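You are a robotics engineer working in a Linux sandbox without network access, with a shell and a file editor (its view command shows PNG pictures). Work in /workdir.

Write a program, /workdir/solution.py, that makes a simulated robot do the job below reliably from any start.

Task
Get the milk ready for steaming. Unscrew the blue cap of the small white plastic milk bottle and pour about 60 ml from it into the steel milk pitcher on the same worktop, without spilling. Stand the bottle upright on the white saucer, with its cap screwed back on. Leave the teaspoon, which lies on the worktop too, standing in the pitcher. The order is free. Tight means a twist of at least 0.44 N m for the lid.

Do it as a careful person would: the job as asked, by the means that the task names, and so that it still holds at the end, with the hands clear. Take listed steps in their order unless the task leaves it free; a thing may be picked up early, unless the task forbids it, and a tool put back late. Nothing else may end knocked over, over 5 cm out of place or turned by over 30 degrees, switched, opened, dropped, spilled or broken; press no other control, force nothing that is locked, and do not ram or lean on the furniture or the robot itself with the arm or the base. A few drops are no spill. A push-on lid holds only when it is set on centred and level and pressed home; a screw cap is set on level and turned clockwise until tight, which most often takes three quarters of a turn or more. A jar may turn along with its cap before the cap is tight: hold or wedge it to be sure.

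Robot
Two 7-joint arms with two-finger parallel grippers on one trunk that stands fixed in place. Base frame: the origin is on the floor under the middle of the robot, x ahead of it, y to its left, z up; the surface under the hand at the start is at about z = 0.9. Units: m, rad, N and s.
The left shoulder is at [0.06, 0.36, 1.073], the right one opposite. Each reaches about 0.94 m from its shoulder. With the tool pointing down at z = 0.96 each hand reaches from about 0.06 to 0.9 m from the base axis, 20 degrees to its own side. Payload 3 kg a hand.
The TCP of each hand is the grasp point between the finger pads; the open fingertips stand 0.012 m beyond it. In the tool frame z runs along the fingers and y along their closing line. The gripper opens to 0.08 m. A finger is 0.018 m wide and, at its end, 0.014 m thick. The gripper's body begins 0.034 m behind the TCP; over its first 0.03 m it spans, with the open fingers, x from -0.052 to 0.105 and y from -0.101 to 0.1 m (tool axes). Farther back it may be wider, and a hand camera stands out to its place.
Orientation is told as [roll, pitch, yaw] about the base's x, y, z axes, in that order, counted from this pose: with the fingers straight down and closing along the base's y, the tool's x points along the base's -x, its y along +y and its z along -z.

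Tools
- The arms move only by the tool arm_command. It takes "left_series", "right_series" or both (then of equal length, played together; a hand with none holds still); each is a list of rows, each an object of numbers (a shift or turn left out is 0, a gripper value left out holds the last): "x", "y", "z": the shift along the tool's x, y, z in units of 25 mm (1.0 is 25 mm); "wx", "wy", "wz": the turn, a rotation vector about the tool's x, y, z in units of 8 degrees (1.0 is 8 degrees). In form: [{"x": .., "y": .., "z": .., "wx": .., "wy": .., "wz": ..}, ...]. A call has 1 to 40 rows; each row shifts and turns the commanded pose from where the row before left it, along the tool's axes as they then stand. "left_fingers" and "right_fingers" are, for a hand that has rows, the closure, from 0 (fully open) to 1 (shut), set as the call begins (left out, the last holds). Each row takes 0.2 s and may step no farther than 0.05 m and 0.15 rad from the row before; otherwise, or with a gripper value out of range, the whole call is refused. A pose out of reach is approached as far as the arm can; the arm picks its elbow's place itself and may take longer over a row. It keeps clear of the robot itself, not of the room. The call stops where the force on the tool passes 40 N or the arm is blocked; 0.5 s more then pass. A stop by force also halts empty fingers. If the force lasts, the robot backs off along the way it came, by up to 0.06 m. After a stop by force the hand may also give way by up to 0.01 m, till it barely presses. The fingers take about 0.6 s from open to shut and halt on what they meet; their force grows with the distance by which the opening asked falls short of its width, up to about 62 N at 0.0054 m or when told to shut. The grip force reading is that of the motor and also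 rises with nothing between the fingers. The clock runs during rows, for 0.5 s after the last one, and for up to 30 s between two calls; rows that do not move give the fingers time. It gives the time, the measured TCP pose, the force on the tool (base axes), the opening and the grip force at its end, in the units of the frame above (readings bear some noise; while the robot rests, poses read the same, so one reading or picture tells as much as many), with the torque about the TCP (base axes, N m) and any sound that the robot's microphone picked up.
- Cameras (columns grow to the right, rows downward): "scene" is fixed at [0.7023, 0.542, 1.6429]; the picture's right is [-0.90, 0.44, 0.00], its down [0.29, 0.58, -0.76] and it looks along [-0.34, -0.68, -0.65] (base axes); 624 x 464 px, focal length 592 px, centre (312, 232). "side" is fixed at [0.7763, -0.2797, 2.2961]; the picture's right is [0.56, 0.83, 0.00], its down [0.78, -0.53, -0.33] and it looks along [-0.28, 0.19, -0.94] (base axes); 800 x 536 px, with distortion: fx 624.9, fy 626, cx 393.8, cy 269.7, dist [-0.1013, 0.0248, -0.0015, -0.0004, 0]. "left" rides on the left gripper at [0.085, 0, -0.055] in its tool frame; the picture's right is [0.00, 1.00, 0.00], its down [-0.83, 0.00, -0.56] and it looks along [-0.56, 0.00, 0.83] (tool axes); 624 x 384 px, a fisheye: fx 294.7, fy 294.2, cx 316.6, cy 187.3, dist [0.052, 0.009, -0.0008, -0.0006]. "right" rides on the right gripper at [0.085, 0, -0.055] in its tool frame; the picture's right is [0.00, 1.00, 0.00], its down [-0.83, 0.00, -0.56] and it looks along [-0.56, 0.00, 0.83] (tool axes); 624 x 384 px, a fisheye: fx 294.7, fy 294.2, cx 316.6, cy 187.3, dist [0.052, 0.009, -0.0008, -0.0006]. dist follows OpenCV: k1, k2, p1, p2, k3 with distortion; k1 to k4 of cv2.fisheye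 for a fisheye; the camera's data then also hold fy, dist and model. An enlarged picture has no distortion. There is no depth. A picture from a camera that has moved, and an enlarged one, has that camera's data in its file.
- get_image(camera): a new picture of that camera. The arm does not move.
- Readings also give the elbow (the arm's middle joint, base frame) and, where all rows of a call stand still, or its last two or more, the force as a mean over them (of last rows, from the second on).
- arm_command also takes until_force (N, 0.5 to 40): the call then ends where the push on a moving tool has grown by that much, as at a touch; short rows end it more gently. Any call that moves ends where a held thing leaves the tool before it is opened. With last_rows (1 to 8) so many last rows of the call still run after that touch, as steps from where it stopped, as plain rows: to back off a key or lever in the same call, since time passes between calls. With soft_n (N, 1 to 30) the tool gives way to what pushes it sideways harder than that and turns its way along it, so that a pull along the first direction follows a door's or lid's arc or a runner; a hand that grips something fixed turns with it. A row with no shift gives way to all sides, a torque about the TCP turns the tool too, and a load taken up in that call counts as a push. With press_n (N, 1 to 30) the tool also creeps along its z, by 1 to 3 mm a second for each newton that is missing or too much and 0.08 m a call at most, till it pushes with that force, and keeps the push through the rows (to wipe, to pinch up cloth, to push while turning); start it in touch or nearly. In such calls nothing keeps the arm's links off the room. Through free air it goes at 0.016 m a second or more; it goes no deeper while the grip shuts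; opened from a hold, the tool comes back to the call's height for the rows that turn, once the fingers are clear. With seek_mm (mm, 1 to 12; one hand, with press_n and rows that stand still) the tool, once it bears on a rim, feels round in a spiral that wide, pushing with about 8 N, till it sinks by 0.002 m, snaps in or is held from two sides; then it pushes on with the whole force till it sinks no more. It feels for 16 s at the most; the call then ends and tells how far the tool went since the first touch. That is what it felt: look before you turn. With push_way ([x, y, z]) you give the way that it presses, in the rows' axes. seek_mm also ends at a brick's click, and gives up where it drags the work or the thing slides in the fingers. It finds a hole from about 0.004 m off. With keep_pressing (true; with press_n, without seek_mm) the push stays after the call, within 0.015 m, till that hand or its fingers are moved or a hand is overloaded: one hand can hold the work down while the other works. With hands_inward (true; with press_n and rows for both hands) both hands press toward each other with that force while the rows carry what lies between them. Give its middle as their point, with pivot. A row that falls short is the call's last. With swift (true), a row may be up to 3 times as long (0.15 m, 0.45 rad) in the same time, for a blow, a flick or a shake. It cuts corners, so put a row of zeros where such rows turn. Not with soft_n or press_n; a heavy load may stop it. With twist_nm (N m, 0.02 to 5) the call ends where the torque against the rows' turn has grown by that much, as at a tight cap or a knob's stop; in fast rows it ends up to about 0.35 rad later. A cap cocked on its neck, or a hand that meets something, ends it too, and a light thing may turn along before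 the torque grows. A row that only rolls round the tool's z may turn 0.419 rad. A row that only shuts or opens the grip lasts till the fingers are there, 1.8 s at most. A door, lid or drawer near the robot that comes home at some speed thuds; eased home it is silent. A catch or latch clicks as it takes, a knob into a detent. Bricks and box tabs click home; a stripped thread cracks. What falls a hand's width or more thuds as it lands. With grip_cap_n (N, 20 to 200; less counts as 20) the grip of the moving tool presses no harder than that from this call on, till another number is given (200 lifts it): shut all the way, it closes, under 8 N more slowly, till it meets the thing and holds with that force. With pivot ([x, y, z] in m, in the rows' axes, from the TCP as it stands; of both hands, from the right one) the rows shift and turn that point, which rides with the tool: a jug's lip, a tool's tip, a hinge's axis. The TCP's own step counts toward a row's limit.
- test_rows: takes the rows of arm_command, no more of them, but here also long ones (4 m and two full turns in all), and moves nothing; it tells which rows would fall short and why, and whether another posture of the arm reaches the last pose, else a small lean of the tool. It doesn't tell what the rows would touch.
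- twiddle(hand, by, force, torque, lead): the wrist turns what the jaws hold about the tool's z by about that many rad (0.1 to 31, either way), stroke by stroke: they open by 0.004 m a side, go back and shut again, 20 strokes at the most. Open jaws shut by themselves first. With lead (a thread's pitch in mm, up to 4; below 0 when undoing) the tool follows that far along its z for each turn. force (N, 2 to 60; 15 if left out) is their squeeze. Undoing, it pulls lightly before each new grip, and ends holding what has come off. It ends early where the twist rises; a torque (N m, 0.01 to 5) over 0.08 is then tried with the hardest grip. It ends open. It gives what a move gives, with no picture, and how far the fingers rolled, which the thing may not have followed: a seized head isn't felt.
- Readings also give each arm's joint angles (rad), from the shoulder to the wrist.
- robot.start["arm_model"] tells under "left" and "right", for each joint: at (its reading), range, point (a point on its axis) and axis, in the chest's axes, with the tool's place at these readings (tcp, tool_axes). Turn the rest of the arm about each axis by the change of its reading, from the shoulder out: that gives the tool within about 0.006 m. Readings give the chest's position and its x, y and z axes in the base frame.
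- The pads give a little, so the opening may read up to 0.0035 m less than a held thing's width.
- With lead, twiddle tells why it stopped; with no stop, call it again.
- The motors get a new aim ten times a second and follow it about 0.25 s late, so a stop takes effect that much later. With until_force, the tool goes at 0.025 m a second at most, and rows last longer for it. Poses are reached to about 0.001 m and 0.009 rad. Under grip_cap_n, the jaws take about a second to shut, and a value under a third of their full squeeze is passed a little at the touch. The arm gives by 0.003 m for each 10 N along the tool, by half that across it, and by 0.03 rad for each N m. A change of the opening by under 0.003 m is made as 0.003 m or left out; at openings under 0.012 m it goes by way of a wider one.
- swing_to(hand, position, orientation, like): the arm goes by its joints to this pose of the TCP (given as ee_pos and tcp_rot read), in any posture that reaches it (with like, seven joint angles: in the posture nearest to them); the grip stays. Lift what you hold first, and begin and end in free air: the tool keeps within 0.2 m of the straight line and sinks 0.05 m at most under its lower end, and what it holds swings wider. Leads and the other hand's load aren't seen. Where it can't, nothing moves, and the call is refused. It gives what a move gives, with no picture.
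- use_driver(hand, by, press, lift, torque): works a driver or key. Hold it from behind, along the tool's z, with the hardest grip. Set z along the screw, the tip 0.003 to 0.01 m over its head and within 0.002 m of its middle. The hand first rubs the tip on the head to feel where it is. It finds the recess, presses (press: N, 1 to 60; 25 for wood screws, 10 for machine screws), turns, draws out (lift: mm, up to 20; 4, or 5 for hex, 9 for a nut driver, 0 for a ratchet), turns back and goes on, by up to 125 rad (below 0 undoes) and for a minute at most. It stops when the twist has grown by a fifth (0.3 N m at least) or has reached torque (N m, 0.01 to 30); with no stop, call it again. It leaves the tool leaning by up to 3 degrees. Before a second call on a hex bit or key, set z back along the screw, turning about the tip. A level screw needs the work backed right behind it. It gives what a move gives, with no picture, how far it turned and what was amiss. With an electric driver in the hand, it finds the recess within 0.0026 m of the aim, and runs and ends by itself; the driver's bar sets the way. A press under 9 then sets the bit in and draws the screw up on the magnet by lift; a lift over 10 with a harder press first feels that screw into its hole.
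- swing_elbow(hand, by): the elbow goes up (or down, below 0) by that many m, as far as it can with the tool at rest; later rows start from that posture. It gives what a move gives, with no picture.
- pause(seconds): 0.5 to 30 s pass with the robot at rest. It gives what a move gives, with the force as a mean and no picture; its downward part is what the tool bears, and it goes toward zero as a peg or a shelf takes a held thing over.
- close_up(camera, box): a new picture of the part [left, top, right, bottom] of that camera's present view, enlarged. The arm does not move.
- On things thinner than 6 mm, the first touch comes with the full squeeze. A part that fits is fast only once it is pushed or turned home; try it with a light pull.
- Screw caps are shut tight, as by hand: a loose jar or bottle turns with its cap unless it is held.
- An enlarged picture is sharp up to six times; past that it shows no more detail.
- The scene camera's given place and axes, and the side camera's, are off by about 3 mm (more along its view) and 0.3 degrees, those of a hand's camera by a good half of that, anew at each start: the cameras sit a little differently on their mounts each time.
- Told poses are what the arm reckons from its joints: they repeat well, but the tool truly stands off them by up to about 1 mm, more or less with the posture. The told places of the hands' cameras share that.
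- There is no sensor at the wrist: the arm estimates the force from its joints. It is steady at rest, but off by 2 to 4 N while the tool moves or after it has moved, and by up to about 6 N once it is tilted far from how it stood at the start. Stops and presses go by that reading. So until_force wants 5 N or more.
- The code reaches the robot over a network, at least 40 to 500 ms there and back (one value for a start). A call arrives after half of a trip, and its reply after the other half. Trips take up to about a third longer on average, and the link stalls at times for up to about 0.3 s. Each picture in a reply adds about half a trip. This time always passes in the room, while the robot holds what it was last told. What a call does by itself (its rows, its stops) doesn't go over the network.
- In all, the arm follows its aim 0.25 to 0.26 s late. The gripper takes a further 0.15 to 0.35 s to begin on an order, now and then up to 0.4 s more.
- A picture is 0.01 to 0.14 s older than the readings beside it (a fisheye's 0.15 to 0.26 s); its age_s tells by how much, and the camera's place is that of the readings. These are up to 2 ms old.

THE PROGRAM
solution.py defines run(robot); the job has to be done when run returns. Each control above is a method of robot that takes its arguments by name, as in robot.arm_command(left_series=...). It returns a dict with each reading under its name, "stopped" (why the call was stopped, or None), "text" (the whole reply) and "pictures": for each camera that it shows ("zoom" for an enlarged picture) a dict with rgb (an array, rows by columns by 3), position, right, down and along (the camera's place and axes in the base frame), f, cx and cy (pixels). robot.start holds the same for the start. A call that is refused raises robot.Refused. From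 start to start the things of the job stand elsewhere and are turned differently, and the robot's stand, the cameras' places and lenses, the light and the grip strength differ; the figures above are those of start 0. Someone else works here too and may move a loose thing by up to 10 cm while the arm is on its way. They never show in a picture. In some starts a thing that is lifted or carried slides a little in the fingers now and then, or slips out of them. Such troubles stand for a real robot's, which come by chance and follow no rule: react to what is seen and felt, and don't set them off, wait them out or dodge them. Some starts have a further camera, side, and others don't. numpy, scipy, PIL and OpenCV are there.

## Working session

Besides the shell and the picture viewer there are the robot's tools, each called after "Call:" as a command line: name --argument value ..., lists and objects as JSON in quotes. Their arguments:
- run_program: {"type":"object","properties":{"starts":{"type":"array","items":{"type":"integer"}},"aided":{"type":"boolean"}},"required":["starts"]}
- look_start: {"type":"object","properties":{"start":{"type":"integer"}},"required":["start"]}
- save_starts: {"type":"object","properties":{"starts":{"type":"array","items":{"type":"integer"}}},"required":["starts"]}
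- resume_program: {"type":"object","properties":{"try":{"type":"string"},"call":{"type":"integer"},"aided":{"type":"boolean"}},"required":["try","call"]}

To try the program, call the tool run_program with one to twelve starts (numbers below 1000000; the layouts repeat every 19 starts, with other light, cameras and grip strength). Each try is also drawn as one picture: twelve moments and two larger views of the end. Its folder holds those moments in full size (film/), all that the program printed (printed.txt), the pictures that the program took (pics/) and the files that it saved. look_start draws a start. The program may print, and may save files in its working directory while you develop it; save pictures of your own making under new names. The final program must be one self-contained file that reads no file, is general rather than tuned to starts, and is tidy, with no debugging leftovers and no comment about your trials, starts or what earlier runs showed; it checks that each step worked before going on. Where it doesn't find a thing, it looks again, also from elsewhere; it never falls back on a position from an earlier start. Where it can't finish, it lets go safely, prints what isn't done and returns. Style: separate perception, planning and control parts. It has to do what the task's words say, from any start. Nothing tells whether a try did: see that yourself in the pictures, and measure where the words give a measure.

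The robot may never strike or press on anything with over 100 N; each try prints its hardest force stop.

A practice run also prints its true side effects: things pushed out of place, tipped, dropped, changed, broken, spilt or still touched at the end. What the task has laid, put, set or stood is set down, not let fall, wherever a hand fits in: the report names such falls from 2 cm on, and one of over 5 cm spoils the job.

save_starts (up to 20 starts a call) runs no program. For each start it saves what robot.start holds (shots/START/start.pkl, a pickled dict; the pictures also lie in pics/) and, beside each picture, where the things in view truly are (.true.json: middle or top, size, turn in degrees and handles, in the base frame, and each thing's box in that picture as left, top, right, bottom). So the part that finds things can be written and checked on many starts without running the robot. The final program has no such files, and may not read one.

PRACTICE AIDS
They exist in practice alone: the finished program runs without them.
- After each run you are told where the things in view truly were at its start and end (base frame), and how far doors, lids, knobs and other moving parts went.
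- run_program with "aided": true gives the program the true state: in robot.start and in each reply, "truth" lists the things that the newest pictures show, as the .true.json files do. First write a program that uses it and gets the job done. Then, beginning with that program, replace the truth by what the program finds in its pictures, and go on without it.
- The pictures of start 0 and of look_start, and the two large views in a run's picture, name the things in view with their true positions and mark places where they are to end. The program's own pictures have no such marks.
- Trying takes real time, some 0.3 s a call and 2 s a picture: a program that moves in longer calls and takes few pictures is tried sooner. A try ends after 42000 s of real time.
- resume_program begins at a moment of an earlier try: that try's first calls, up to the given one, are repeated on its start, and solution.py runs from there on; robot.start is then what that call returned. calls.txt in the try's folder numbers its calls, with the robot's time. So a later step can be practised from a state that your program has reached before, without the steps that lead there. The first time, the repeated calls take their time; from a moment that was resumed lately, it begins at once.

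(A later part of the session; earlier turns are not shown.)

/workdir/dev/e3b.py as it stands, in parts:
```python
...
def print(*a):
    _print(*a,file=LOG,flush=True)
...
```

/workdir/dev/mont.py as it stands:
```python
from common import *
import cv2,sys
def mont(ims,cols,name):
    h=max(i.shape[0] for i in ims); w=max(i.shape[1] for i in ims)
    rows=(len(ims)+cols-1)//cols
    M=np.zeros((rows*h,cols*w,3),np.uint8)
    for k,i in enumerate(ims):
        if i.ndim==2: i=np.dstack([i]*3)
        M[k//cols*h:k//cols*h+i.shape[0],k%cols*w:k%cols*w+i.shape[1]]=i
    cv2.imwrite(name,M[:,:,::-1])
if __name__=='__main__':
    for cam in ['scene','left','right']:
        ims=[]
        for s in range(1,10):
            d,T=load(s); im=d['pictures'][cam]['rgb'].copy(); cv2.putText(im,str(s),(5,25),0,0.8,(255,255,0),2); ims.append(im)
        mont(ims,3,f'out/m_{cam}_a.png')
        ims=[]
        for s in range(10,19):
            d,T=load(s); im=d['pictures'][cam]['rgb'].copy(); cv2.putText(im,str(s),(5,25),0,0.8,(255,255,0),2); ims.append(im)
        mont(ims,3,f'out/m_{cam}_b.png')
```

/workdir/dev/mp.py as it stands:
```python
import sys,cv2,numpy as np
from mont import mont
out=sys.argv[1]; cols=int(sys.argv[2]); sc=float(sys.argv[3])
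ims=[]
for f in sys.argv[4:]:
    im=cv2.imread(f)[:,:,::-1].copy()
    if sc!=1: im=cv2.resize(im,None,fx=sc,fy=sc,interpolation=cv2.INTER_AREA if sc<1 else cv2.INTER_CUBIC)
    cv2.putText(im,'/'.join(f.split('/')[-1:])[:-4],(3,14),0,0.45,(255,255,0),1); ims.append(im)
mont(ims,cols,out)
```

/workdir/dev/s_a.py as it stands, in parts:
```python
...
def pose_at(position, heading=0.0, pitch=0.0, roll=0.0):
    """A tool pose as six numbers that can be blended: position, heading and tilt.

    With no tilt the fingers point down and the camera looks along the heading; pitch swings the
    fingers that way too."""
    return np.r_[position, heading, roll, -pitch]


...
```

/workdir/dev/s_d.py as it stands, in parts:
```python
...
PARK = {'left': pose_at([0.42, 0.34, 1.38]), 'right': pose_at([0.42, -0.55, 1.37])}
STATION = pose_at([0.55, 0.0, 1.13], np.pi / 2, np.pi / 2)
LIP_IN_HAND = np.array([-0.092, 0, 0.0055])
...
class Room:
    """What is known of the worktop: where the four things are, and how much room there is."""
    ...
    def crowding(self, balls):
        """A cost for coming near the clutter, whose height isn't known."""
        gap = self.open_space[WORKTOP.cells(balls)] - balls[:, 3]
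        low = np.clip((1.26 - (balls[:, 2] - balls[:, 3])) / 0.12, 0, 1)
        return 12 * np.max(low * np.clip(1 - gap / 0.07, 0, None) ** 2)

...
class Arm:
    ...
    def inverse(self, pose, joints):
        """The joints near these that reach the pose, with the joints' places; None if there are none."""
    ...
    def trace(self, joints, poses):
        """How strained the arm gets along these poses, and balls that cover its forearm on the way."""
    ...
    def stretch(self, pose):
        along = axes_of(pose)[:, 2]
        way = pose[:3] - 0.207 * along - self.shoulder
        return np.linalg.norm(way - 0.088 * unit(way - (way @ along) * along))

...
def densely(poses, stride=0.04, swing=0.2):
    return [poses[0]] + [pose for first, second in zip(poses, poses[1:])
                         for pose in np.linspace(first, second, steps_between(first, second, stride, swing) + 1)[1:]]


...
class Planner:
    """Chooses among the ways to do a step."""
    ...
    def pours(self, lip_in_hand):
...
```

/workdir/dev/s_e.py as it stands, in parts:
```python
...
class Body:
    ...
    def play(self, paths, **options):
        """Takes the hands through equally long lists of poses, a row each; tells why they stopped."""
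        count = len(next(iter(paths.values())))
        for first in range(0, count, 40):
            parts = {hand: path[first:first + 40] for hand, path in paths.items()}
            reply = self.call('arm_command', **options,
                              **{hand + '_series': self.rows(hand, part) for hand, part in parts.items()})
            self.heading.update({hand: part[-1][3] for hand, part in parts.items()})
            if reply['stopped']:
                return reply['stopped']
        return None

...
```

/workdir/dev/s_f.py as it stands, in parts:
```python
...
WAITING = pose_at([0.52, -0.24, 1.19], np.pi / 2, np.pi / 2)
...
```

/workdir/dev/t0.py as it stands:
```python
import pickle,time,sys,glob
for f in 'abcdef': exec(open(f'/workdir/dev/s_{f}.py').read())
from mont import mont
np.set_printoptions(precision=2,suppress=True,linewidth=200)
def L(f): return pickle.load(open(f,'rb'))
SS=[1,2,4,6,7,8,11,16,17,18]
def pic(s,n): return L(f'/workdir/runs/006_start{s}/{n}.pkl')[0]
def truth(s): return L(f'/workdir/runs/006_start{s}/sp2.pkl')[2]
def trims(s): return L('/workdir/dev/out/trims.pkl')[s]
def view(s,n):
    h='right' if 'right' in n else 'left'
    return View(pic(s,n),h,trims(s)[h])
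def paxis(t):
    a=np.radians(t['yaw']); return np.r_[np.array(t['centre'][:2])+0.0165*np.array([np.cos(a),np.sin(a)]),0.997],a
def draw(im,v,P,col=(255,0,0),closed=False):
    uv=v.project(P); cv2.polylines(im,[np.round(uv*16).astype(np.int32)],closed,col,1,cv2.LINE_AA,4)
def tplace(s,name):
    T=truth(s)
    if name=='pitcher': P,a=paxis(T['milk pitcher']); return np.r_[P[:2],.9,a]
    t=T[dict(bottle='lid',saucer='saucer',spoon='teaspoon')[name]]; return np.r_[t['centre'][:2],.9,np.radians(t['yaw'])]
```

Call:
run_program --starts '[20,23,26,27,30]' --aided true

```text
start 20: the program ran to its end; ended at 207 s after 75 calls; force stops 0; side effects: milk is still touched; picture: runs/008_start20/film.png
truly, at the start (base frame, m): milk bottle middle [0.479, -0.151, 0.976], turned -143.0 degrees; milk pitcher middle [0.376, 0.01, 0.948], turned 15.0 degrees; saucer middle [0.683, -0.219, 0.909], turned 91.0 degrees; teaspoon middle [0.548, 0.069, 0.907], turned 97.0 degrees; lid middle [0.479, -0.151, 1.048], turned -144.0 degrees; steam wand middle [0.521, 0.375, 1.104], turned to 42.0 degrees (shut 0.0, open 65.0); chocolate syrup lid middle [0.338, -0.484, 1.104], turned to 163.0 degrees (shut 0.0, open 165.0); power button middle [0.545, 0.455, 1.164], slid to -0.0 (shut 0.0, open 0.002); syrup cap middle [0.403, -0.619, 1.202], turned 130.0 degrees; espresso button middle [0.571, 0.467, 1.164], slid to -0.0 (shut 0.0, open 0.002); stemmed glass middle [0.405, -0.415, 0.981], turned 90.0 degrees; long coffee button middle [0.596, 0.479, 1.164], slid to -0.0 (shut 0.0, open 0.002); steam dial middle [0.587, 0.465, 1.123], turned to 0.0 degrees (shut 0.0, open -60.0); rinse button middle [0.622, 0.49, 1.164], slid to -0.0 (shut 0.0, open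 0.002); chocolate syrup bottle middle [0.357, -0.523, 1.003], turned 116.0 degrees; shot glass middle [0.561, -0.459, 0.934], turned 20.0 degrees
truly, at the end (base frame, m): milk bottle middle [0.55, 0.005, 1.144], turned -95.0 degrees; milk pitcher middle [0.376, 0.01, 0.948], turned 15.0 degrees; saucer middle [0.683, -0.219, 0.909], turned 91.0 degrees; teaspoon middle [0.548, 0.069, 0.907], turned 97.0 degrees; lid middle [0.55, 0.005, 1.216], turned 48.0 degrees; steam wand middle [0.521, 0.375, 1.104], turned to 42.0 degrees (shut 0.0, open 65.0)
truly, parts that move: steam wand turns from 0 (shut) to 65 (open) degrees: 42 at the start, 42 to 42 on the way, 42 at the end; chocolate syrup lid turns from 0 (shut) to 165 (open) degrees: 163 at the start, 163 to 163 on the way, 163 at the end; power button slides from 0 (shut) to 2 (open) mm: -0 at the start, -0 to -0 on the way, -0 at the end; espresso button slides from 0 (shut) to 2 (open) mm: -0 at the start, -0 to -0 on the way, -0 at the end; long coffee button slides from 0 (shut) to 2 (open) mm: -0 at the start, -0 to -0 on the way, -0 at the end; steam dial turns from 0 (shut) to -60 (open) degrees: 0 at the start, 0 to 0 on the way, 0 at the end; rinse button slides from 0 (shut) to 2 (open) mm: -0 at the start, -0 to -0 on the way, -0 at the end
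me)(**kw)
             ~~~~~~~~~~~~~~~~~~^^^^^^
           ~~~~~~~~~~~~^^
Refused: row 1 steps farther than a row can; nothing moved

start 23: the program ran to its end; ended at 226 s after 74 calls; force stops 0; side effects: milk is still touched; picture: runs/008_start23/film.png
truly, at the start (base frame, m): milk bottle middle [0.414, -0.241, 0.976], turned -13.0 degrees; milk pitcher middle [0.488, 0.059, 0.948], turned 8.0 degrees; saucer middle [0.659, -0.13, 0.909], turned 67.0 degrees; teaspoon middle [0.425, -0.085, 0.907], turned 121.0 degrees; steam wand middle [0.471, 0.325, 1.104], turned to 42.0 degrees (shut 0.0, open 65.0); lid middle [0.414, -0.241, 1.048], turned -13.0 degrees; power button middle [0.495, 0.405, 1.164], slid to -0.0 (shut 0.0, open 0.002); espresso button middle [0.521, 0.417, 1.164], slid to -0.0 (shut 0.0, open 0.002); long coffee button middle [0.546, 0.429, 1.164], slid to -0.0 (shut 0.0, open 0.002); steam dial middle [0.537, 0.415, 1.123], turned to 0.0 degrees (shut 0.0, open -60.0); rinse button middle [0.572, 0.44, 1.164], slid to -0.0 (shut 0.0, open 0.002); chocolate syrup lid middle [0.288, -0.534, 1.104], turned to 163.0 degrees (shut 0.0, open 165.0); syrup cap middle [0.353, -0.669, 1.202], turned 130.0 degrees; stemmed glass middle [0.355, -0.465, 0.981], turned 90.0 degrees; shot glass middle [0.511, -0.509, 0.934], turned 20.0 degrees
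truly, at the end (base frame, m): milk bottle middle [0.549, 0.005, 1.144], turned 45.0 degrees; milk pitcher middle [0.488, 0.059, 0.948], turned 8.0 degrees; saucer middle [0.659, -0.13, 0.909], turned 67.0 degrees; teaspoon middle [0.425, -0.085, 0.907], turned 121.0 degrees; lid middle [0.548, 0.005, 1.216], turned -162.0 degrees; steam wand middle [0.472, 0.325, 1.104], turned to 42.0 degrees (shut 0.0, open 65.0); power button middle [0.496, 0.405, 1.164], slid to -0.0 (shut 0.0, open 0.002); espresso button middle [0.522, 0.417, 1.164], slid to -0.0 (shut 0.0, open 0.002); steam dial middle [0.538, 0.415, 1.123], turned to 0.0 degrees (shut 0.0, open -60.0); drip grid middle [0.556, 0.373, 0.932], turned 25.0 degrees; long coffee button middle [0.547, 0.429, 1.164], slid to -0.0 (shut 0.0, open 0.002); rinse button middle [0.573, 0.44, 1.164], slid to -0.0 (shut 0.0, open 0.002)
truly, parts that move: steam wand turns from 0 (shut) to 65 (open) degrees: 42 at the start, 42 to 42 on the way, 42 at the end; power button slides from 0 (shut) to 2 (open) mm: -0 at the start, -0 to -0 on the way, -0 at the end; espresso button slides from 0 (shut) to 2 (open) mm: -0 at the start, -0 to -0 on the way, -0 at the end; long coffee button slides from 0 (shut) to 2 (open) mm: -0 at the start, -0 to -0 on the way, -0 at the end; steam dial turns from 0 (shut) to -60 (open) degrees: 0 at the start, 0 to 0 on the way, 0 at the end; rinse button slides from 0 (shut) to 2 (open) mm: -0 at the start, -0 to -0 on the way, -0 at the end; chocolate syrup lid turns from 0 (shut) to 165 (open) degrees: 163 at the start, 163 to 163 on the way, 163 at the end
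Not done: the left hand did not get where it was sent (stopped in row 24 (left hand): the arm was blocked (forearm on something outside); the commanded pose is now the measured one)

start 26: the program ran to its end; ended at 166 s after 54 calls; force stops 0; side effects: chocolate flip is still touched; milk is still touched; milk/cap is still touched; picture: runs/008_start26/film.png
truly, at the start (base frame, m): milk bottle middle [0.46, -0.177, 0.976], turned -138.0 degrees; milk pitcher middle [0.581, 0.136, 0.948], turned 29.0 degrees; saucer middle [0.77, -0.132, 0.909], turned -69.0 degrees; teaspoon middle [0.892, 0.211, 0.907], turned 70.0 degrees; lid middle [0.46, -0.177, 1.048], turned -138.0 degrees; chocolate syrup lid middle [0.388, -0.434, 1.104], turned to 163.0 degrees (shut 0.0, open 165.0); steam wand middle [0.571, 0.425, 1.104], turned to 42.0 degrees (shut 0.0, open 65.0); stemmed glass middle [0.455, -0.365, 0.981], turned 90.0 degrees; power button middle [0.595, 0.506, 1.164], slid to -0.0 (shut 0.0, open 0.002); espresso button middle [0.621, 0.517, 1.164], slid to -0.0 (shut 0.0, open 0.002); syrup cap middle [0.453, -0.569, 1.202], turned 130.0 degrees; steam dial middle [0.637, 0.515, 1.123], turned to 0.0 degrees (shut 0.0, open -60.0); long coffee button middle [0.646, 0.529, 1.164], slid to -0.0 (shut 0.0, open 0.002); chocolate syrup bottle middle [0.407, -0.473, 1.003], turned 116.0 degrees; shot glass middle [0.611, -0.409, 0.934], turned 20.0 degrees; rinse button middle [0.671, 0.541, 1.164], slid to -0.0 (shut 0.0, open 0.002)
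truly, at the end (base frame, m): milk bottle middle [0.625, 0.096, 1.142], turned -42.0 degrees; milk pitcher middle [0.581, 0.136, 0.948], turned 29.0 degrees; saucer middle [0.77, -0.132, 0.909], turned -69.0 degrees; teaspoon middle [0.892, 0.211, 0.907], turned 70.0 degrees; lid middle [0.607, 0.14, 1.328], turned -103.0 degrees; steam wand middle [0.571, 0.425, 1.104], turned to 42.0 degrees (shut 0.0, open 65.0); power button middle [0.595, 0.506, 1.164], slid to -0.0 (shut 0.0, open 0.002); espresso button middle [0.621, 0.517, 1.164], slid to -0.0 (shut 0.0, open 0.002); long coffee button middle [0.646, 0.529, 1.164], slid to -0.0 (shut 0.0, open 0.002); steam dial middle [0.637, 0.515, 1.123], turned to 0.0 degrees (shut 0.0, open -60.0); drip grid middle [0.656, 0.473, 0.932], turned 25.0 degrees; rinse button middle [0.671, 0.541, 1.164], slid to -0.0 (shut 0.0, open 0.002)
truly, parts that move: chocolate syrup lid turns from 0 (shut) to 165 (open) degrees: 163 at the start, 163 to 163 on the way, 163 at the end; steam wand turns from 0 (shut) to 65 (open) degrees: 42 at the start, 42 to 42 on the way, 42 at the end; power button slides from 0 (shut) to 2 (open) mm: -0 at the start, -0 to -0 on the way, -0 at the end; espresso button slides from 0 (shut) to 2 (open) mm: -0 at the start, -0 to -0 on the way, -0 at the end; steam dial turns from 0 (shut) to -60 (open) degrees: 0 at the start, 0 to 0 on the way, 0 at the end; long coffee button slides from 0 (shut) to 2 (open) mm: -0 at the start, -0 to -0 on the way, -0 at the end; rinse button slides from 0 (shut) to 2 (open) mm: -0 at the start, -0 to -0 on the way, -0 at the end
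Not done: the right hand did not get where it was sent (stopped in row 24 (right hand): the arm was blocked (forearm on something outside); the commanded pose is now the measured one)

start 27: the program ran to its end; ended at 332 s after 131 calls; force stops 0; side effects: none; picture: runs/008_start27/film.png
truly, at the start (base frame, m): milk bottle middle [0.403, -0.24, 0.976], turned -176.0 degrees; milk pitcher middle [0.543, -0.085, 0.948], turned 113.0 degrees; saucer middle [0.714, -0.177, 0.909], turned 90.0 degrees; teaspoon middle [0.863, 0.18, 0.907], turned -118.0 degrees; lid middle [0.403, -0.24, 1.048], turned -176.0 degrees; chocolate syrup lid middle [0.338, -0.484, 1.104], turned to 163.0 degrees (shut 0.0, open 165.0); stemmed glass middle [0.405, -0.415, 0.981], turned 90.0 degrees; syrup cap middle [0.403, -0.619, 1.202], turned 130.0 degrees; shot glass middle [0.561, -0.459, 0.934], turned 20.0 degrees; chocolate syrup bottle middle [0.357, -0.523, 1.003], turned 116.0 degrees; steam wand middle [0.521, 0.375, 1.104], turned to 42.0 degrees (shut 0.0, open 65.0); shot glass middle [0.513, -0.53, 0.934], turned 130.0 degrees; syrup bottle middle [0.403, -0.619, 1.054], turned 130.0 degrees; power button middle [0.545, 0.455, 1.164], slid to -0.0 (shut 0.0, open 0.002); espresso button middle [0.571, 0.467, 1.164], slid to -0.0 (shut 0.0, open 0.002); long coffee button middle [0.596, 0.479, 1.164], slid to -0.0 (shut 0.0, open 0.002)
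truly, at the end (base frame, m): milk bottle middle [0.714, -0.177, 0.987], turned -158.0 degrees; milk pitcher middle [0.543, -0.085, 0.948], turned 113.0 degrees; saucer middle [0.714, -0.177, 0.909], turned 90.0 degrees; teaspoon middle [0.863, 0.18, 0.907], turned -118.0 degrees; syrup cap middle [0.403, -0.619, 1.202], turned 130.0 degrees; chocolate syrup lid middle [0.338, -0.484, 1.104], turned to 163.0 degrees (shut 0.0, open 165.0); top island drawer middle [0.532, 0.092, 0.747], slid to 0.0 (shut 0.0, open 0.42); syrup bottle middle [0.403, -0.619, 1.054], turned 130.0 degrees; chocolate syrup bottle middle [0.357, -0.523, 1.003], turned 116.0 degrees; steam wand middle [0.521, 0.375, 1.104], turned to 42.0 degrees (shut 0.0, open 65.0); stemmed glass middle [0.405, -0.415, 0.981], turned 90.0 degrees; coffee bean bag middle [0.527, -0.715, 1.002]; bar cloth middle [0.361, 0.517, 0.903], its own corners [[0.413, 0.473, 0.901], [0.415, 0.479, 0.903], [0.414, 0.48, 0.904], [0.411, 0.476, 0.907]], 28% lying open
truly, parts that move: chocolate syrup lid turns from 0 (shut) to 165 (open) degrees: 163 at the start, 163 to 163 on the way, 163 at the end; steam wand turns from 0 (shut) to 65 (open) degrees: 42 at the start, 42 to 42 on the way, 42 at the end; power button slides from 0 (shut) to 2 (open) mm: -0 at the start, -0 to -0 on the way, -0 at the end; espresso button slides from 0 (shut) to 2 (open) mm: -0 at the start, -0 to -0 on the way, -0 at the end; long coffee button slides from 0 (shut) to 2 (open) mm: -0 at the start, -0 to -0 on the way, -0 at the end; steam dial turns from 0 (shut) to -60 (open) degrees: 0 at the start, 0 to 0 on the way, 0 at the end; rinse button slides from 0 (shut) to 2 (open) mm: -0 at the start, -0 to -0 on the way, -0 at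 the end; top island drawer slides from 0 (shut) to 420 (open) mm: 0 at the start, 0 to 0 on the way, 0 at the end
Not done: the spoon could not be lifted

start 30: the program ran to its end; ended at 352 s after 136 calls; force stops 0; side effects: none; picture: runs/008_start30/film.png
truly, at the start (base frame, m): milk bottle middle [0.461, -0.197, 0.976], turned -159.0 degrees; milk pitcher middle [0.386, 0.019, 0.948], turned -177.0 degrees; saucer middle [0.713, -0.251, 0.909], turned -156.0 degrees; teaspoon middle [0.588, 0.205, 0.907], turned 11.0 degrees; lid middle [0.461, -0.197, 1.048], turned -159.0 degrees; chocolate syrup lid middle [0.338, -0.484, 1.104], turned to 163.0 degrees (shut 0.0, open 165.0); stemmed glass middle [0.405, -0.415, 0.981], turned 90.0 degrees; syrup cap middle [0.403, -0.619, 1.202], turned 130.0 degrees; steam wand middle [0.521, 0.375, 1.104], turned to 42.0 degrees (shut 0.0, open 65.0); chocolate syrup bottle middle [0.357, -0.523, 1.003], turned 116.0 degrees; shot glass middle [0.561, -0.459, 0.934], turned 20.0 degrees; power button middle [0.545, 0.455, 1.164], slid to -0.0 (shut 0.0, open 0.002); shot glass middle [0.513, -0.53, 0.934], turned 130.0 degrees; syrup bottle middle [0.403, -0.619, 1.054], turned 130.0 degrees; espresso button middle [0.571, 0.467, 1.164], slid to -0.0 (shut 0.0, open 0.002); long coffee button middle [0.596, 0.479, 1.164], slid to -0.0 (shut 0.0, open 0.002)
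truly, at the end (base frame, m): milk bottle middle [0.713, -0.251, 0.987], turned -159.0 degrees; milk pitcher middle [0.386, 0.019, 0.948], turned -177.0 degrees; saucer middle [0.713, -0.251, 0.909], turned -157.0 degrees; teaspoon middle [0.372, 0.008, 0.967], turned 94.0 degrees; syrup cap middle [0.403, -0.619, 1.202], turned 130.0 degrees; chocolate syrup lid middle [0.338, -0.484, 1.104], turned to 163.0 degrees (shut 0.0, open 165.0); syrup bottle middle [0.403, -0.619, 1.054], turned 130.0 degrees; chocolate syrup bottle middle [0.357, -0.523, 1.003], turned 116.0 degrees; steam wand middle [0.521, 0.375, 1.104], turned to 42.0 degrees (shut 0.0, open 65.0); stemmed glass middle [0.405, -0.415, 0.981], turned 90.0 degrees; coffee bean bag middle [0.527, -0.715, 1.002]; lid middle [0.713, -0.25, 1.059], turned -119.0 degrees
truly, parts that move: chocolate syrup lid turns from 0 (shut) to 165 (open) degrees: 163 at the start, 163 to 163 on the way, 163 at the end; steam wand turns from 0 (shut) to 65 (open) degrees: 42 at the start, 42 to 42 on the way, 42 at the end; power button slides from 0 (shut) to 2 (open) mm: -0 at the start, -0 to -0 on the way, -0 at the end; espresso button slides from 0 (shut) to 2 (open) mm: -0 at the start, -0 to -0 on the way, -0 at the end; long coffee button slides from 0 (shut) to 2 (open) mm: -0 at the start, -0 to -0 on the way, -0 at the end; steam dial turns from 0 (shut) to -60 (open) degrees: 0 at the start, 0 to 0 on the way, 0 at the end; rinse button slides from 0 (shut) to 2 (open) mm: -0 at the start, -0 to -0 on the way, -0 at the end
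```

```bash
cd /workdir/runs; sed -n '/close_bottle/,$p' 008_start30/log.txt | grep -v "get_image\|close_up" | cut -c1-215 | sed 's/arm_command//; s/np.float64//g' | grep -v "T lid"; for s in 20 23 26 27; do echo == $s; grep -A1 "twiddle" 008_start$s/log.txt | cut -c1-330 | tail -2; done
```

```text
62 t=158.5 close_bottle  {right: 25} | r [0.5497, 0.0001, 1.1305] [-1.065, -1.566, 2.639] F[-1.1, -0.3, -4.1] g0.0664 26.8 
      T milk bottle [0.55, 0.007, 1.133] -105.0 2
63 t=161.5 close_bottle/view_mouth  {left: 12} | l [0.5703, 0.0057, 1.3104] [-0.002, 0.005, -0.002] F[-2.0, 0.3, 0.0] g0.0412 36.1 
68 t=167.5 close_bottle  {left: 24} | l [0.55, 0.0061, 1.2381] [-0.004, -0.01, 1.051] F[0.2, 1.5, 2.5] g0.0412 36.0 
70 t=170.4 close_bottle  {until_force: 6.0, left: 11} | l [0.5501, 0.0062, 1.2187] [-0.009, -0.003, 1.052] F[-1.5, -0.7, 3.8] g0.0412 36.3 
      T milk bottle [0.55, 0.007, 1.132] -105.0 2
72 t=224.4 close_bottle twiddle {hand: left, by: 14.0, force: 30, torque: 0.65, lead: 3} | l [0.5508, 0.0082, 1.2169] [0.007, -0.002, -1.445] F[-0.1, 1.5, -0.2] g0.0624 0.0 | STOP the twist at the wrist rose to the 
    {'fingers rolled': 12.723, 'strokes': 6} [[-0.14, 0.08, 0.12]]
      T milk bottle [0.55, 0.007, 1.133] -105.0 0
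74 t=228.7 close_bottle  {left: 18} | l [0.5508, 0.008, 1.2164] [-0.001, -0.003, -0.005] F[0.0, 1.4, 0.6] g0.0624 0.0 
75 t=231.9 close_bottle  {left: 9, left_fingers: 1.0, grip_cap_n: 45} | l [0.5501, 0.0083, 1.2166] [-0.001, -0.003, -0.005] F[-0.1, 1.0, 1.5] g0.0404 41.0 
76 t=233.9 close_bottle  {right: 5, right_fingers: 0.0, grip_cap_n: 200} | r [0.5497, 0.0002, 1.1301] [-1.988, -1.571, -2.724] F[0.9, 0.4, 0.9] g0.08 0.1 
      T milk bottle [0.55, 0.008, 1.131] -105.0 0
77 t=235.9 close_bottle  {right: 7} | r [0.55, -0.0904, 1.1301] [-0.672, -1.571, 2.241] F[1.1, 0.9, -0.7] g0.08 0.0 
      T milk bottle [0.55, 0.007, 1.131] -105.0 0
79 t=244.6 close_bottle  {right: 40} | r [0.4187, -0.5495, 1.3707] [0.0, -0.002, 0.0] F[0.7, -0.4, -0.5] g0.08 0.1 
      T milk bottle [0.551, 0.008, 1.132] -105.0 0
   choose ('left', array([ 0.62  , -0.12  ,  1.051 , -0.7087,  0.    , -0.003 ]), (1.28)) 2.8 s
81 t=248.8 pass_bottle_on/go  {left: 13} | l [0.62, -0.1199, 1.0975] [0.004, 0.0, -0.71] F[-0.2, 1.6, -0.2] g0.0404 40.9 
      T milk bottle [0.619, -0.12, 1.013] -146.0 0
82 t=250.7 pass_bottle_on/set_bottle_down  {left: 6} | l [0.6198, -0.1202, 1.0608] [-0.004, -0.004, -0.71] F[-0.3, -0.1, 2.6] g0.0404 40.1 
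      T milk bottle [0.619, -0.121, 0.977] -146.0 1
83 t=252.1 pass_bottle_on/set_bottle_down  {until_force: 7.0, left: 9} | l [0.6195, -0.1201, 1.0608] [-0.002, -0.007, -0.703] F[0.5, -0.6, 1.7] g0.0404 40.8 | STOP stopped in row 4 (left hand): the force 
    {'stopped in row 4 (left hand)': "the force on the tool changed by as much as was asked; the commanded pose now lies on the row's line, as far along as the tool got"} [[-0.07, 0.0, 0.07]]
      T milk bottle [0.619, -0.121, 0.977] -145.0 1
84 t=255.1 pass_bottle_on/set_bottle_down  {left: 5, left_fingers: 0.0, grip_cap_n: 200} | l [0.6195, -0.1203, 1.0598] [-0.002, -0.007, -0.703] F[0.4, -0.2, 1.2] g0.0796 0.0 
      T milk bottle [0.619, -0.122, 0.976] -145.0 0
85 t=257.2 pass_bottle_on/set_bottle_down  {left: 8} | l [0.6209, -0.1198, 1.1405] [0.0, -0.002, -0.71] F[-1.2, 0.5, 1.0] g0.0796 0.1 
86 t=262.4 lift_bottle/park  {left: 23} | l [0.4207, 0.3403, 1.3811] [0.004, 0.0, 0.0] F[-0.5, 0.3, 0.7] g0.0796 0.0 
87 t=263.4 stand_bottle/lift_bottle  {right: 1, right_fingers: 0.0, grip_cap_n: 200} | r [0.4187, -0.5495, 1.3708] [0.0, -0.002, 0.0] F[0.4, -0.3, -0.8] g0.08 0.0 
   choose ('right', array([ 0.6198, -0.1207,  1.051 ,  0.4039,  0.    ,  0.    ]), (0.0)) 0.3 s
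89 t=268.3 approach/go  {right: 21} | r [0.6196, -0.1205, 1.1405] [-0.002, 0.007, 0.405] F[0.2, -0.9, 1.0] g0.08 0.2 
   refine bottle [ 0.62   -0.1207  0.9     0.    ] 0.78
92 t=270.2 stand_bottle/lift_bottle  {right: 5} | r [0.6205, -0.1206, 1.0807] [0.0, -0.007, 0.405] F[0.1, -0.5, -0.6] g0.08 0.0 
93 t=273.8 stand_bottle/lift_bottle  {until_force: 8.0, right: 15} | r [0.6208, -0.1205, 1.0514] [0.005, 0.0, 0.405] F[0.5, -0.4, -0.7] g0.08 0.0 
94 t=277.4 stand_bottle/lift_bottle  {right: 9, right_fingers: 1.0, grip_cap_n: 45} | r [0.6201, -0.1208, 1.0513] [0.005, 0.0, 0.405] F[1.3, -0.3, -0.5] g0.0404 41.5 
      T milk bottle [0.619, -0.122, 0.977] -145.0 0
95 t=279.0 stand_bottle/lift_bottle  {right: 5} | r [0.6207, -0.1205, 1.0805] [0.005, 0.0, 0.405] F[0.3, -0.3, -5.3] g0.0404 41.0 
      T milk bottle [0.619, -0.121, 1.006] -145.0 0
   choose ('right', array([ 0.7124, -0.2513,  1.0593,  0.165 ,  0.    ,  0.    ]), (0.0)) 0.7 s
97 t=281.7 approach/go  {right: 10} | r [0.7122, -0.251, 1.1047] [-0.003, 0.0, 0.161] F[-0.2, -0.1, -3.7] g0.0404 40.7 
      T milk bottle [0.71, -0.252, 1.03] -159.0 1
   refine saucer [ 0.7136 -0.2501  0.9     0.    ] 0.91
100 t=283.9 stand_bottle/set_bottle_down  {right: 6} | r [0.7136, -0.2505, 1.0673] [-0.004, 0.002, 0.17] F[1.1, -0.9, -3.5] g0.0404 41.2 
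      T milk bottle [0.712, -0.251, 0.993] -159.0 1
101 t=285.8 stand_bottle/set_bottle_down  {until_force: 7.0, right: 9} | r [0.7137, -0.2502, 1.0618] [-0.002, -0.002, 0.164] F[0.7, -0.7, -2.4] g0.0404 41.3 | STOP stopped in row 7 (right hand): the force
    {'stopped in row 7 (right hand)': "the force on the tool changed by as much as was asked; the commanded pose now lies on the row's line, as far along as the tool got"} [[0.04, 0.04, -0.08]]
      T milk bottle [0.712, -0.251, 0.987] -159.0 1
      T saucer [0.713, -0.251, 0.909] -157.0 0
102 t=288.0 stand_bottle/set_bottle_down  {right: 5, right_fingers: 0.0, grip_cap_n: 200} | r [0.7136, -0.2502, 1.0618] [-0.002, -0.002, 0.164] F[0.4, -0.7, -0.2] g0.08 0.0 
      T milk bottle [0.713, -0.251, 0.987] -159.0 1
103 t=290.2 stand_bottle/set_bottle_down  {right: 8} | r [0.7131, -0.2504, 1.1487] [0.002, 0.005, 0.164] F[0.7, -0.8, -1.4] g0.08 0.0 
   refine bottle [ 0.7157 -0.2487  0.908   0.    ] 0.7
106 t=295.5 stand_spoon/park  {right: 22} | r [0.4201, -0.5511, 1.3691] [0.005, -0.005, 0.006] F[1.7, -1.2, -0.5] g0.08 0.1 
   choose ('left', array([ 0.5543,  0.2001,  0.9159, -2.9531,  0.    ,  0.733 ]), (0.52)) 1.1 s
   choose ('left', array([ 0.5543,  0.2001,  0.9159, -2.9531,  0.    ,  0.733 ]), (0.52)) 0.5 s
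109 t=304.6 approach/go  {left: 40} | l [0.5538, 0.2, 1.1603] [0.002, 0.735, -2.946] F[0.4, 1.7, 1.9] g0.0796 0.0 
110 t=306.6 approach/go  {left: 7} | l [0.5538, 0.2006, 1.0553] [-0.002, 0.73, -2.955] F[0.1, 0.9, 1.8] g0.0796 0.1 
   refine spoon [0.5843 0.2055 0.9    0.1805] 0.52
113 t=309.4 stand_spoon/lift_spoon  {left: 5, left_fingers: 0.725, grip_cap_n: 200} | l [0.5538, 0.2006, 1.0556] [-0.002, 0.73, -2.955] F[0.1, 1.0, 1.8] g0.022 0.0 
114 t=311.9 stand_spoon/lift_spoon  {left: 10} | l [0.5521, 0.1992, 0.9223] [0.0, 0.731, -2.962] F[0.4, 0.8, 3.9] g0.022 0.1 
115 t=313.9 stand_spoon/lift_spoon  {until_force: 5.0, left: 6} | l [0.5516, 0.1995, 0.9153] [0.0, 0.73, -2.962] F[0.6, 0.5, 2.9] g0.022 0.1 | STOP stopped in row 6 (left hand): the force on the tool chan
    {'stopped in row 6 (left hand)': "the force on the tool changed by as much as was asked; the commanded pose now lies on the row's line, as far along as the tool got"} [[-0.05, 0.1, 0.05]]
116 t=315.1 stand_spoon/lift_spoon  {left: 3} | l [0.5518, 0.1995, 0.9161] [0.0, 0.73, -2.962] F[0.7, 0.3, 2.4] g0.022 0.0 
118 t=318.0 stand_spoon/lift_spoon  {left: 9, left_fingers: 1.0, grip_cap_n: 60} | l [0.5518, 0.1995, 0.9161] [0.0, 0.731, -2.962] F[0.8, 0.2, 2.4] g0.0068 51.6 
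      T teaspoon [0.588, 0.206, 0.907] 10.0 1
119 t=319.4 stand_spoon/lift_spoon  {left: 4} | l [0.551, 0.1995, 0.9357] [0.0, 0.73, -2.962] F[-0.1, 0.3, 0.1] g0.0068 52.1 
      T teaspoon [0.587, 0.206, 0.926] 10.0 1
121 t=321.7 stand_spoon  {left: 8} | l [0.5505, 0.1998, 1.0563] [0.002, 0.738, -2.96] F[0.5, 1.9, 0.1] g0.0068 52.3 
      T teaspoon [0.587, 0.206, 1.048] 10.0 1
   choose ('left', array([ 0.3709,  0.0289,  1.0077, -1.529 ,  0.    , -0.6861]), (0.21)) 0.8 s
123 t=330.7 stand_spoon/go  {left: 40} | l [0.3978, 0.0301, 1.1596] [-0.004, -0.485, -1.723] F[0.6, 1.4, 2.0] g0.0068 52.2 
      T teaspoon [0.398, 0.034, 1.122] 81.0 70
124 t=334.2 stand_spoon/go  {left: 15} | l [0.3728, 0.0027, 1.13] [0.005, -0.688, -1.533] F[0.1, 0.0, 1.5] g0.0068 51.9 
      T teaspoon [0.373, -0.001, 1.092] 89.0 81
126 t=337.0 stand_spoon  {left: 10} | l [0.3713, 0.027, 1.0199] [-0.005, -0.686, -1.527] F[-1.8, 0.0, 1.9] g0.0068 52.0 
      T teaspoon [0.371, 0.024, 0.982] 92.0 81
127 t=339.2 stand_spoon  {until_force: 5.0, left: 10} | l [0.3708, 0.0286, 1.0104] [-0.005, -0.686, -1.527] F[-2.0, 0.3, 0.4] g0.0068 51.5 | STOP stopped in row 8 (left hand): the force on the tool change
    {'stopped in row 8 (left hand)': "the force on the tool changed by as much as was asked; the commanded pose now lies on the row's line, as far along as the tool got"} [[-0.17, 0.0, 0.39]]
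      T teaspoon [0.37, 0.025, 0.973] 94.0 81
129 t=341.4 stand_spoon  {left: 5, left_fingers: 0.825, grip_cap_n: 200} | l [0.3709, 0.0285, 1.0104] [-0.005, -0.686, -1.527] F[-2.0, 0.3, 0.6] g0.0136 0.1 
      T teaspoon [0.372, 0.008, 0.967] 94.0 66
131 t=344.9 stand_spoon  {left: 14} | l [0.3691, 0.054, 1.1614] [-0.003, -0.686, -1.529] F[0.0, 1.3, -0.2] g0.0136 0.1 
132 t=346.5 stand_spoon  {left: 1, left_fingers: 0.0, grip_cap_n: 200} | l [0.3692, 0.054, 1.1614] [-0.003, -0.686, -1.527] F[0.1, 1.4, -0.2] g0.08 0.1 
   choose ('left', array([ 0.378 ,  0.0118,  1.2   , -0.8309,  0.    ,  0.    ]), (0.0)) 0.2 s
134 t=351.2 stand_spoon/go  {left: 20} | l [0.378, 0.0112, 1.2005] [0.002, 0.0, -0.829] F[0.2, 1.1, 0.4] g0.08 0.1 
   refine pitcher [0.3708 0.0195 0.9    9.5295] 0.69
== 20
72 t=199.3 close_bottle twiddle {hand: left, by: 14.0, force: 30, torque: 0.65, lead: 3} | l [0.5495, 0.0049, 1.2193] [0.019, 0.004, -2.628] F[1.4, -1.6, -1.9] g0.0617 0.1 | STOP the twist at the wrist rose to the torque asked for
    {'fingers rolled': 4.084, 'strokes': 3} [[0.13, 0.2, -0.19]]
== 23
72 t=219.3 close_bottle twiddle {hand: left, by: 14.0, force: 30, torque: 0.65, lead: 3} | l [0.5489, 0.005, 1.2185] [0.005, 0.0, -2.693] F[-0.3, -0.1, -1.2] g0.0622 0.1 | STOP the twist at the wrist rose to the torque asked for
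    {'fingers rolled': 4.084, 'strokes': 3} [[0.03, 0.04, 0.03]]
== 26
40 t=139.1 open_bottle twiddle {hand: left, by: -12.0, force: 40, torque: 2.0, lead: -3} | l [0.5497, 0.0069, 1.2285] [-0.004, 0.007, 1.054] F[0.1, 1.1, 0.2] g0.0405 40.1 | STOP it has come off its thread and is still held
    {'fingers rolled': -7.33, 'strokes': 3} [[-0.24, -0.1, -0.09]]
== 27
72 t=217.3 close_bottle twiddle {hand: left, by: 14.0, force: 30, torque: 0.65, lead: 3} | l [0.5498, 0.0053, 1.2257] [0.019, 0.012, -1.691] F[0.1, 0.6, -1.5] g0.0626 0.0 | STOP the twist at the wrist rose to the torque asked for
    {'fingers rolled': 9.599, 'strokes': 5} [[-0.25, -0.01, 0.0]]
```

```bash
cd /workdir/runs; tail -12 008_start26/log.txt | cut -c1-300; ls 008_start26/film; tail -3 008_start26/calls.txt | cut -c1-300
```

```text
      T milk bottle [0.52, -0.231, 1.204] -75.0 0
   choose ('left', array([ 0.6073,  0.1392,  1.33  , -0.3833,  0.    ,  0.    ]), np.float64(0.0)) 1.1 s
50 t=157.2 find/go arm_command {left: 9} | l [0.6076, 0.1395, 1.3306] [0.005, -0.007, -0.386] F[-1.4, 1.6, 1.1] g0.0405 40.4 
      T milk bottle [0.52, -0.232, 1.204] -75.0 0
      T lid [0.607, 0.14, 1.328] -103.0 1
51 t=157.2 find/spot get_image {camera: left} 
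52 t=157.2 find/spot close_up {camera: left, box: [260, 11, 364, 116]} 
   refine pitcher [0.5978 0.1429 0.9    0.5061] 0.79
   choose ('right', array([ 0.6555,  0.0544,  1.0202,  2.1484,  0.    , -0.1745]), np.float64(6.6)) 2.7 s
54 t=165.3 pour/go arm_command {right: 25} | r [0.6315, 0.0868, 1.1328] [-0.019, -1.421, 2.164] F[4.0, -0.5, 0.8] g0.066 31.5 | STOP stopped in row 24 (right hand): the arm was blocked (forearm on something outside); the commanded pose is now the measured one
    {'the right forearm leant on something, up to 22 N': '', 'stops so far': 1, 'stopped in row 24 (right hand)': 'the arm was blocked (forearm on something outside); the commanded pose is now the measured one'} [[-0.42, 0.03, 0.33]]
      T milk bottle [0.626, 0.096, 1.142] -42.0 10
00_0s.png
01_5s.png
02_17s.png
03_24s.png
04_62s.png
05_68s.png
06_82s.png
07_88s.png
08_104s.png
09_139s.png
10_157s.png
11_166s.png
52 158.5 s close_up
53 159.6 s test_rows
54 165.3 s arm_command
```

View /workdir/runs/008_start26/film.png

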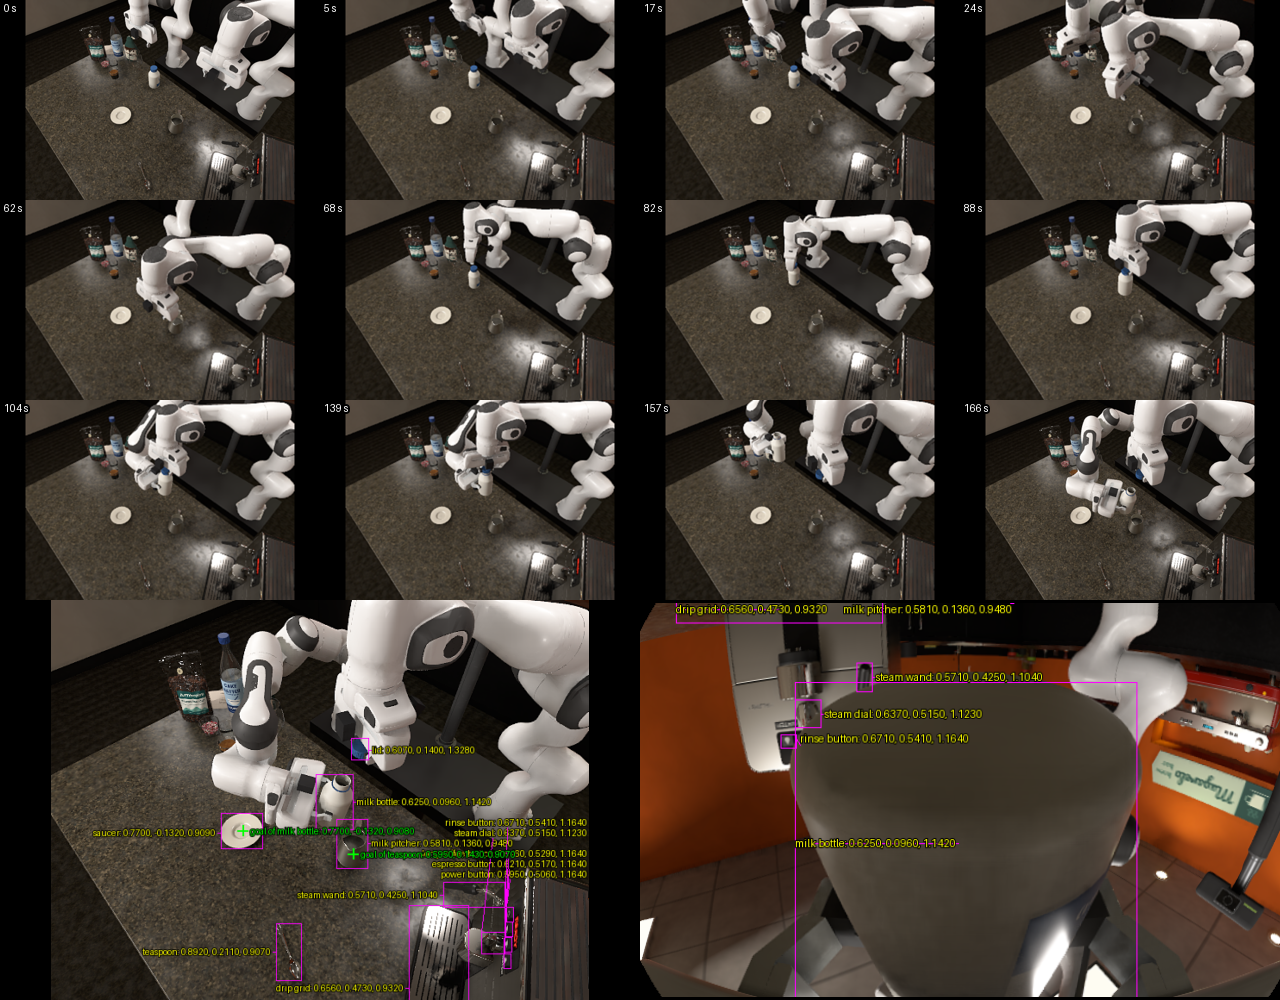

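```bash
cd /workdir/dev; cat > t9.py <<'EOF'
from t0 import *
R=L('/workdir/runs/008_start26/room.pkl'); st=R['start']; pl=Planner(st); pl.room=Room(R['places'],R['bare'],R['open'])
arm=pl.arms['right']; q=np.array(st['right_joint angles'])
for p in densely([pose_at(st['right_ee_pos']),PARK['right'],STATION,WAITING]): q=arm.inverse(p,q)[0]
for o in pl.pours(LIP_IN_HAND):
    path=densely([WAITING]+o.poses); tr=arm.trace(q,path)
    if tr is None: print(np.degrees(o.heading),'fail'); continue
    qq=q
    for p in densely([WAITING,o.poses[0]]): qq,P=arm.inverse(p,qq)
    print(np.degrees(o.heading).round(),'cost',round(o.cost,1),'strain',round(tr[0],1),'crowd',round(pl.room.crowding(tr[1]),1),'stretch',np.array([arm.stretch(p) for p in o.poses]),'elbow',P[3],'q',qq)
im=np.dstack([(np.clip(R['open']/.1,0,1)*255).astype(np.uint8)]*2+[(R['bare']>0).astype(np.uint8)*255]); cv2.imwrite('out/a.png',im)
EOF
python3 t9.py; python3 mp.py out/b.png 2 1.0 ../runs/008_start26/film/11_166s.png ../runs/008_start26/film/10_157s.png
```

```text
53.0 cost 11.2 strain 1.0 crowd 32.2 stretch [0.45 0.45 0.44 0.47 0.53] elbow [ 0.14 -0.29  1.38] q [ 0.6   0.09  0.12  2.05  2.69  0.46 -2.77]
63.0 cost 8.5 strain 0 crowd 33.1 stretch [0.45 0.45 0.45 0.48 0.54] elbow [ 0.15 -0.29  1.38] q [ 0.61  0.1   0.06  2.07  2.32  0.6  -2.49]
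73.0 cost 6.7 strain 0 crowd 33.2 stretch [0.47 0.47 0.47 0.49 0.55] elbow [ 0.16 -0.29  1.38] q [ 0.61  0.13 -0.01  2.06  2.05  0.78 -2.32]
83.0 cost 6.5 strain 0 crowd 33.3 stretch [0.49 0.49 0.49 0.52 0.56] elbow [ 0.18 -0.29  1.37] q [ 0.6   0.2  -0.08  1.99  1.85  0.97 -2.22]
93.0 cost 6.3 strain 0 crowd 33.3 stretch [0.52 0.52 0.53 0.55 0.58] elbow [ 0.21 -0.28  1.35] q [ 0.57  0.29 -0.13  1.87  1.7   1.18 -2.15]
103.0 cost 6.2 strain 0 crowd 33.4 stretch [0.56 0.56 0.56 0.58 0.61] elbow [ 0.24 -0.27  1.33] q [ 0.53  0.41 -0.14  1.71  1.58  1.38 -2.09]
113.0 cost 6.4 strain 0 crowd 33.4 stretch [0.61 0.61 0.61 0.61 0.63] elbow [ 0.27 -0.26  1.3 ] q [ 0.48  0.55 -0.13  1.5   1.48  1.56 -2.04]
123.0 cost 6.6 strain 0 crowd 32.2 stretch [0.66 0.65 0.65 0.65 0.65] elbow [ 0.31 -0.25  1.26] q [ 0.43  0.72 -0.1   1.22  1.41  1.74 -1.98]
133.0 cost 6.8 strain 0.0 crowd 32.1 stretch [0.71 0.7  0.7  0.69 0.68] elbow [ 0.35 -0.25  1.17] q [ 0.38  1.   -0.04  0.76  1.37  1.93 -1.83]
143.08348336543543 fail
153.0834833654354 fail
```

```bash
cd /workdir/dev; python3 - <<'EOF'
import cv2,numpy as np
a=cv2.imread('/workdir/runs/008_start26/film/11_166s.png'); b=cv2.imread('/workdir/runs/008_start26/film/10_157s.png'); print(a.shape)
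m=cv2.resize(cv2.imread('out/a.png'),None,fx=.5,fy=.5)
c=np.hstack([cv2.resize(x[:280,80:420],None,fx=1.6,fy=1.6) for x in (b,a)]); mm=np.zeros((c.shape[0],m.shape[1],3),np.uint8); mm[:m.shape[0]]=m
cv2.imwrite('out/b.png',np.hstack([c,mm]))
EOF
```

```text
(400, 640, 3)
```

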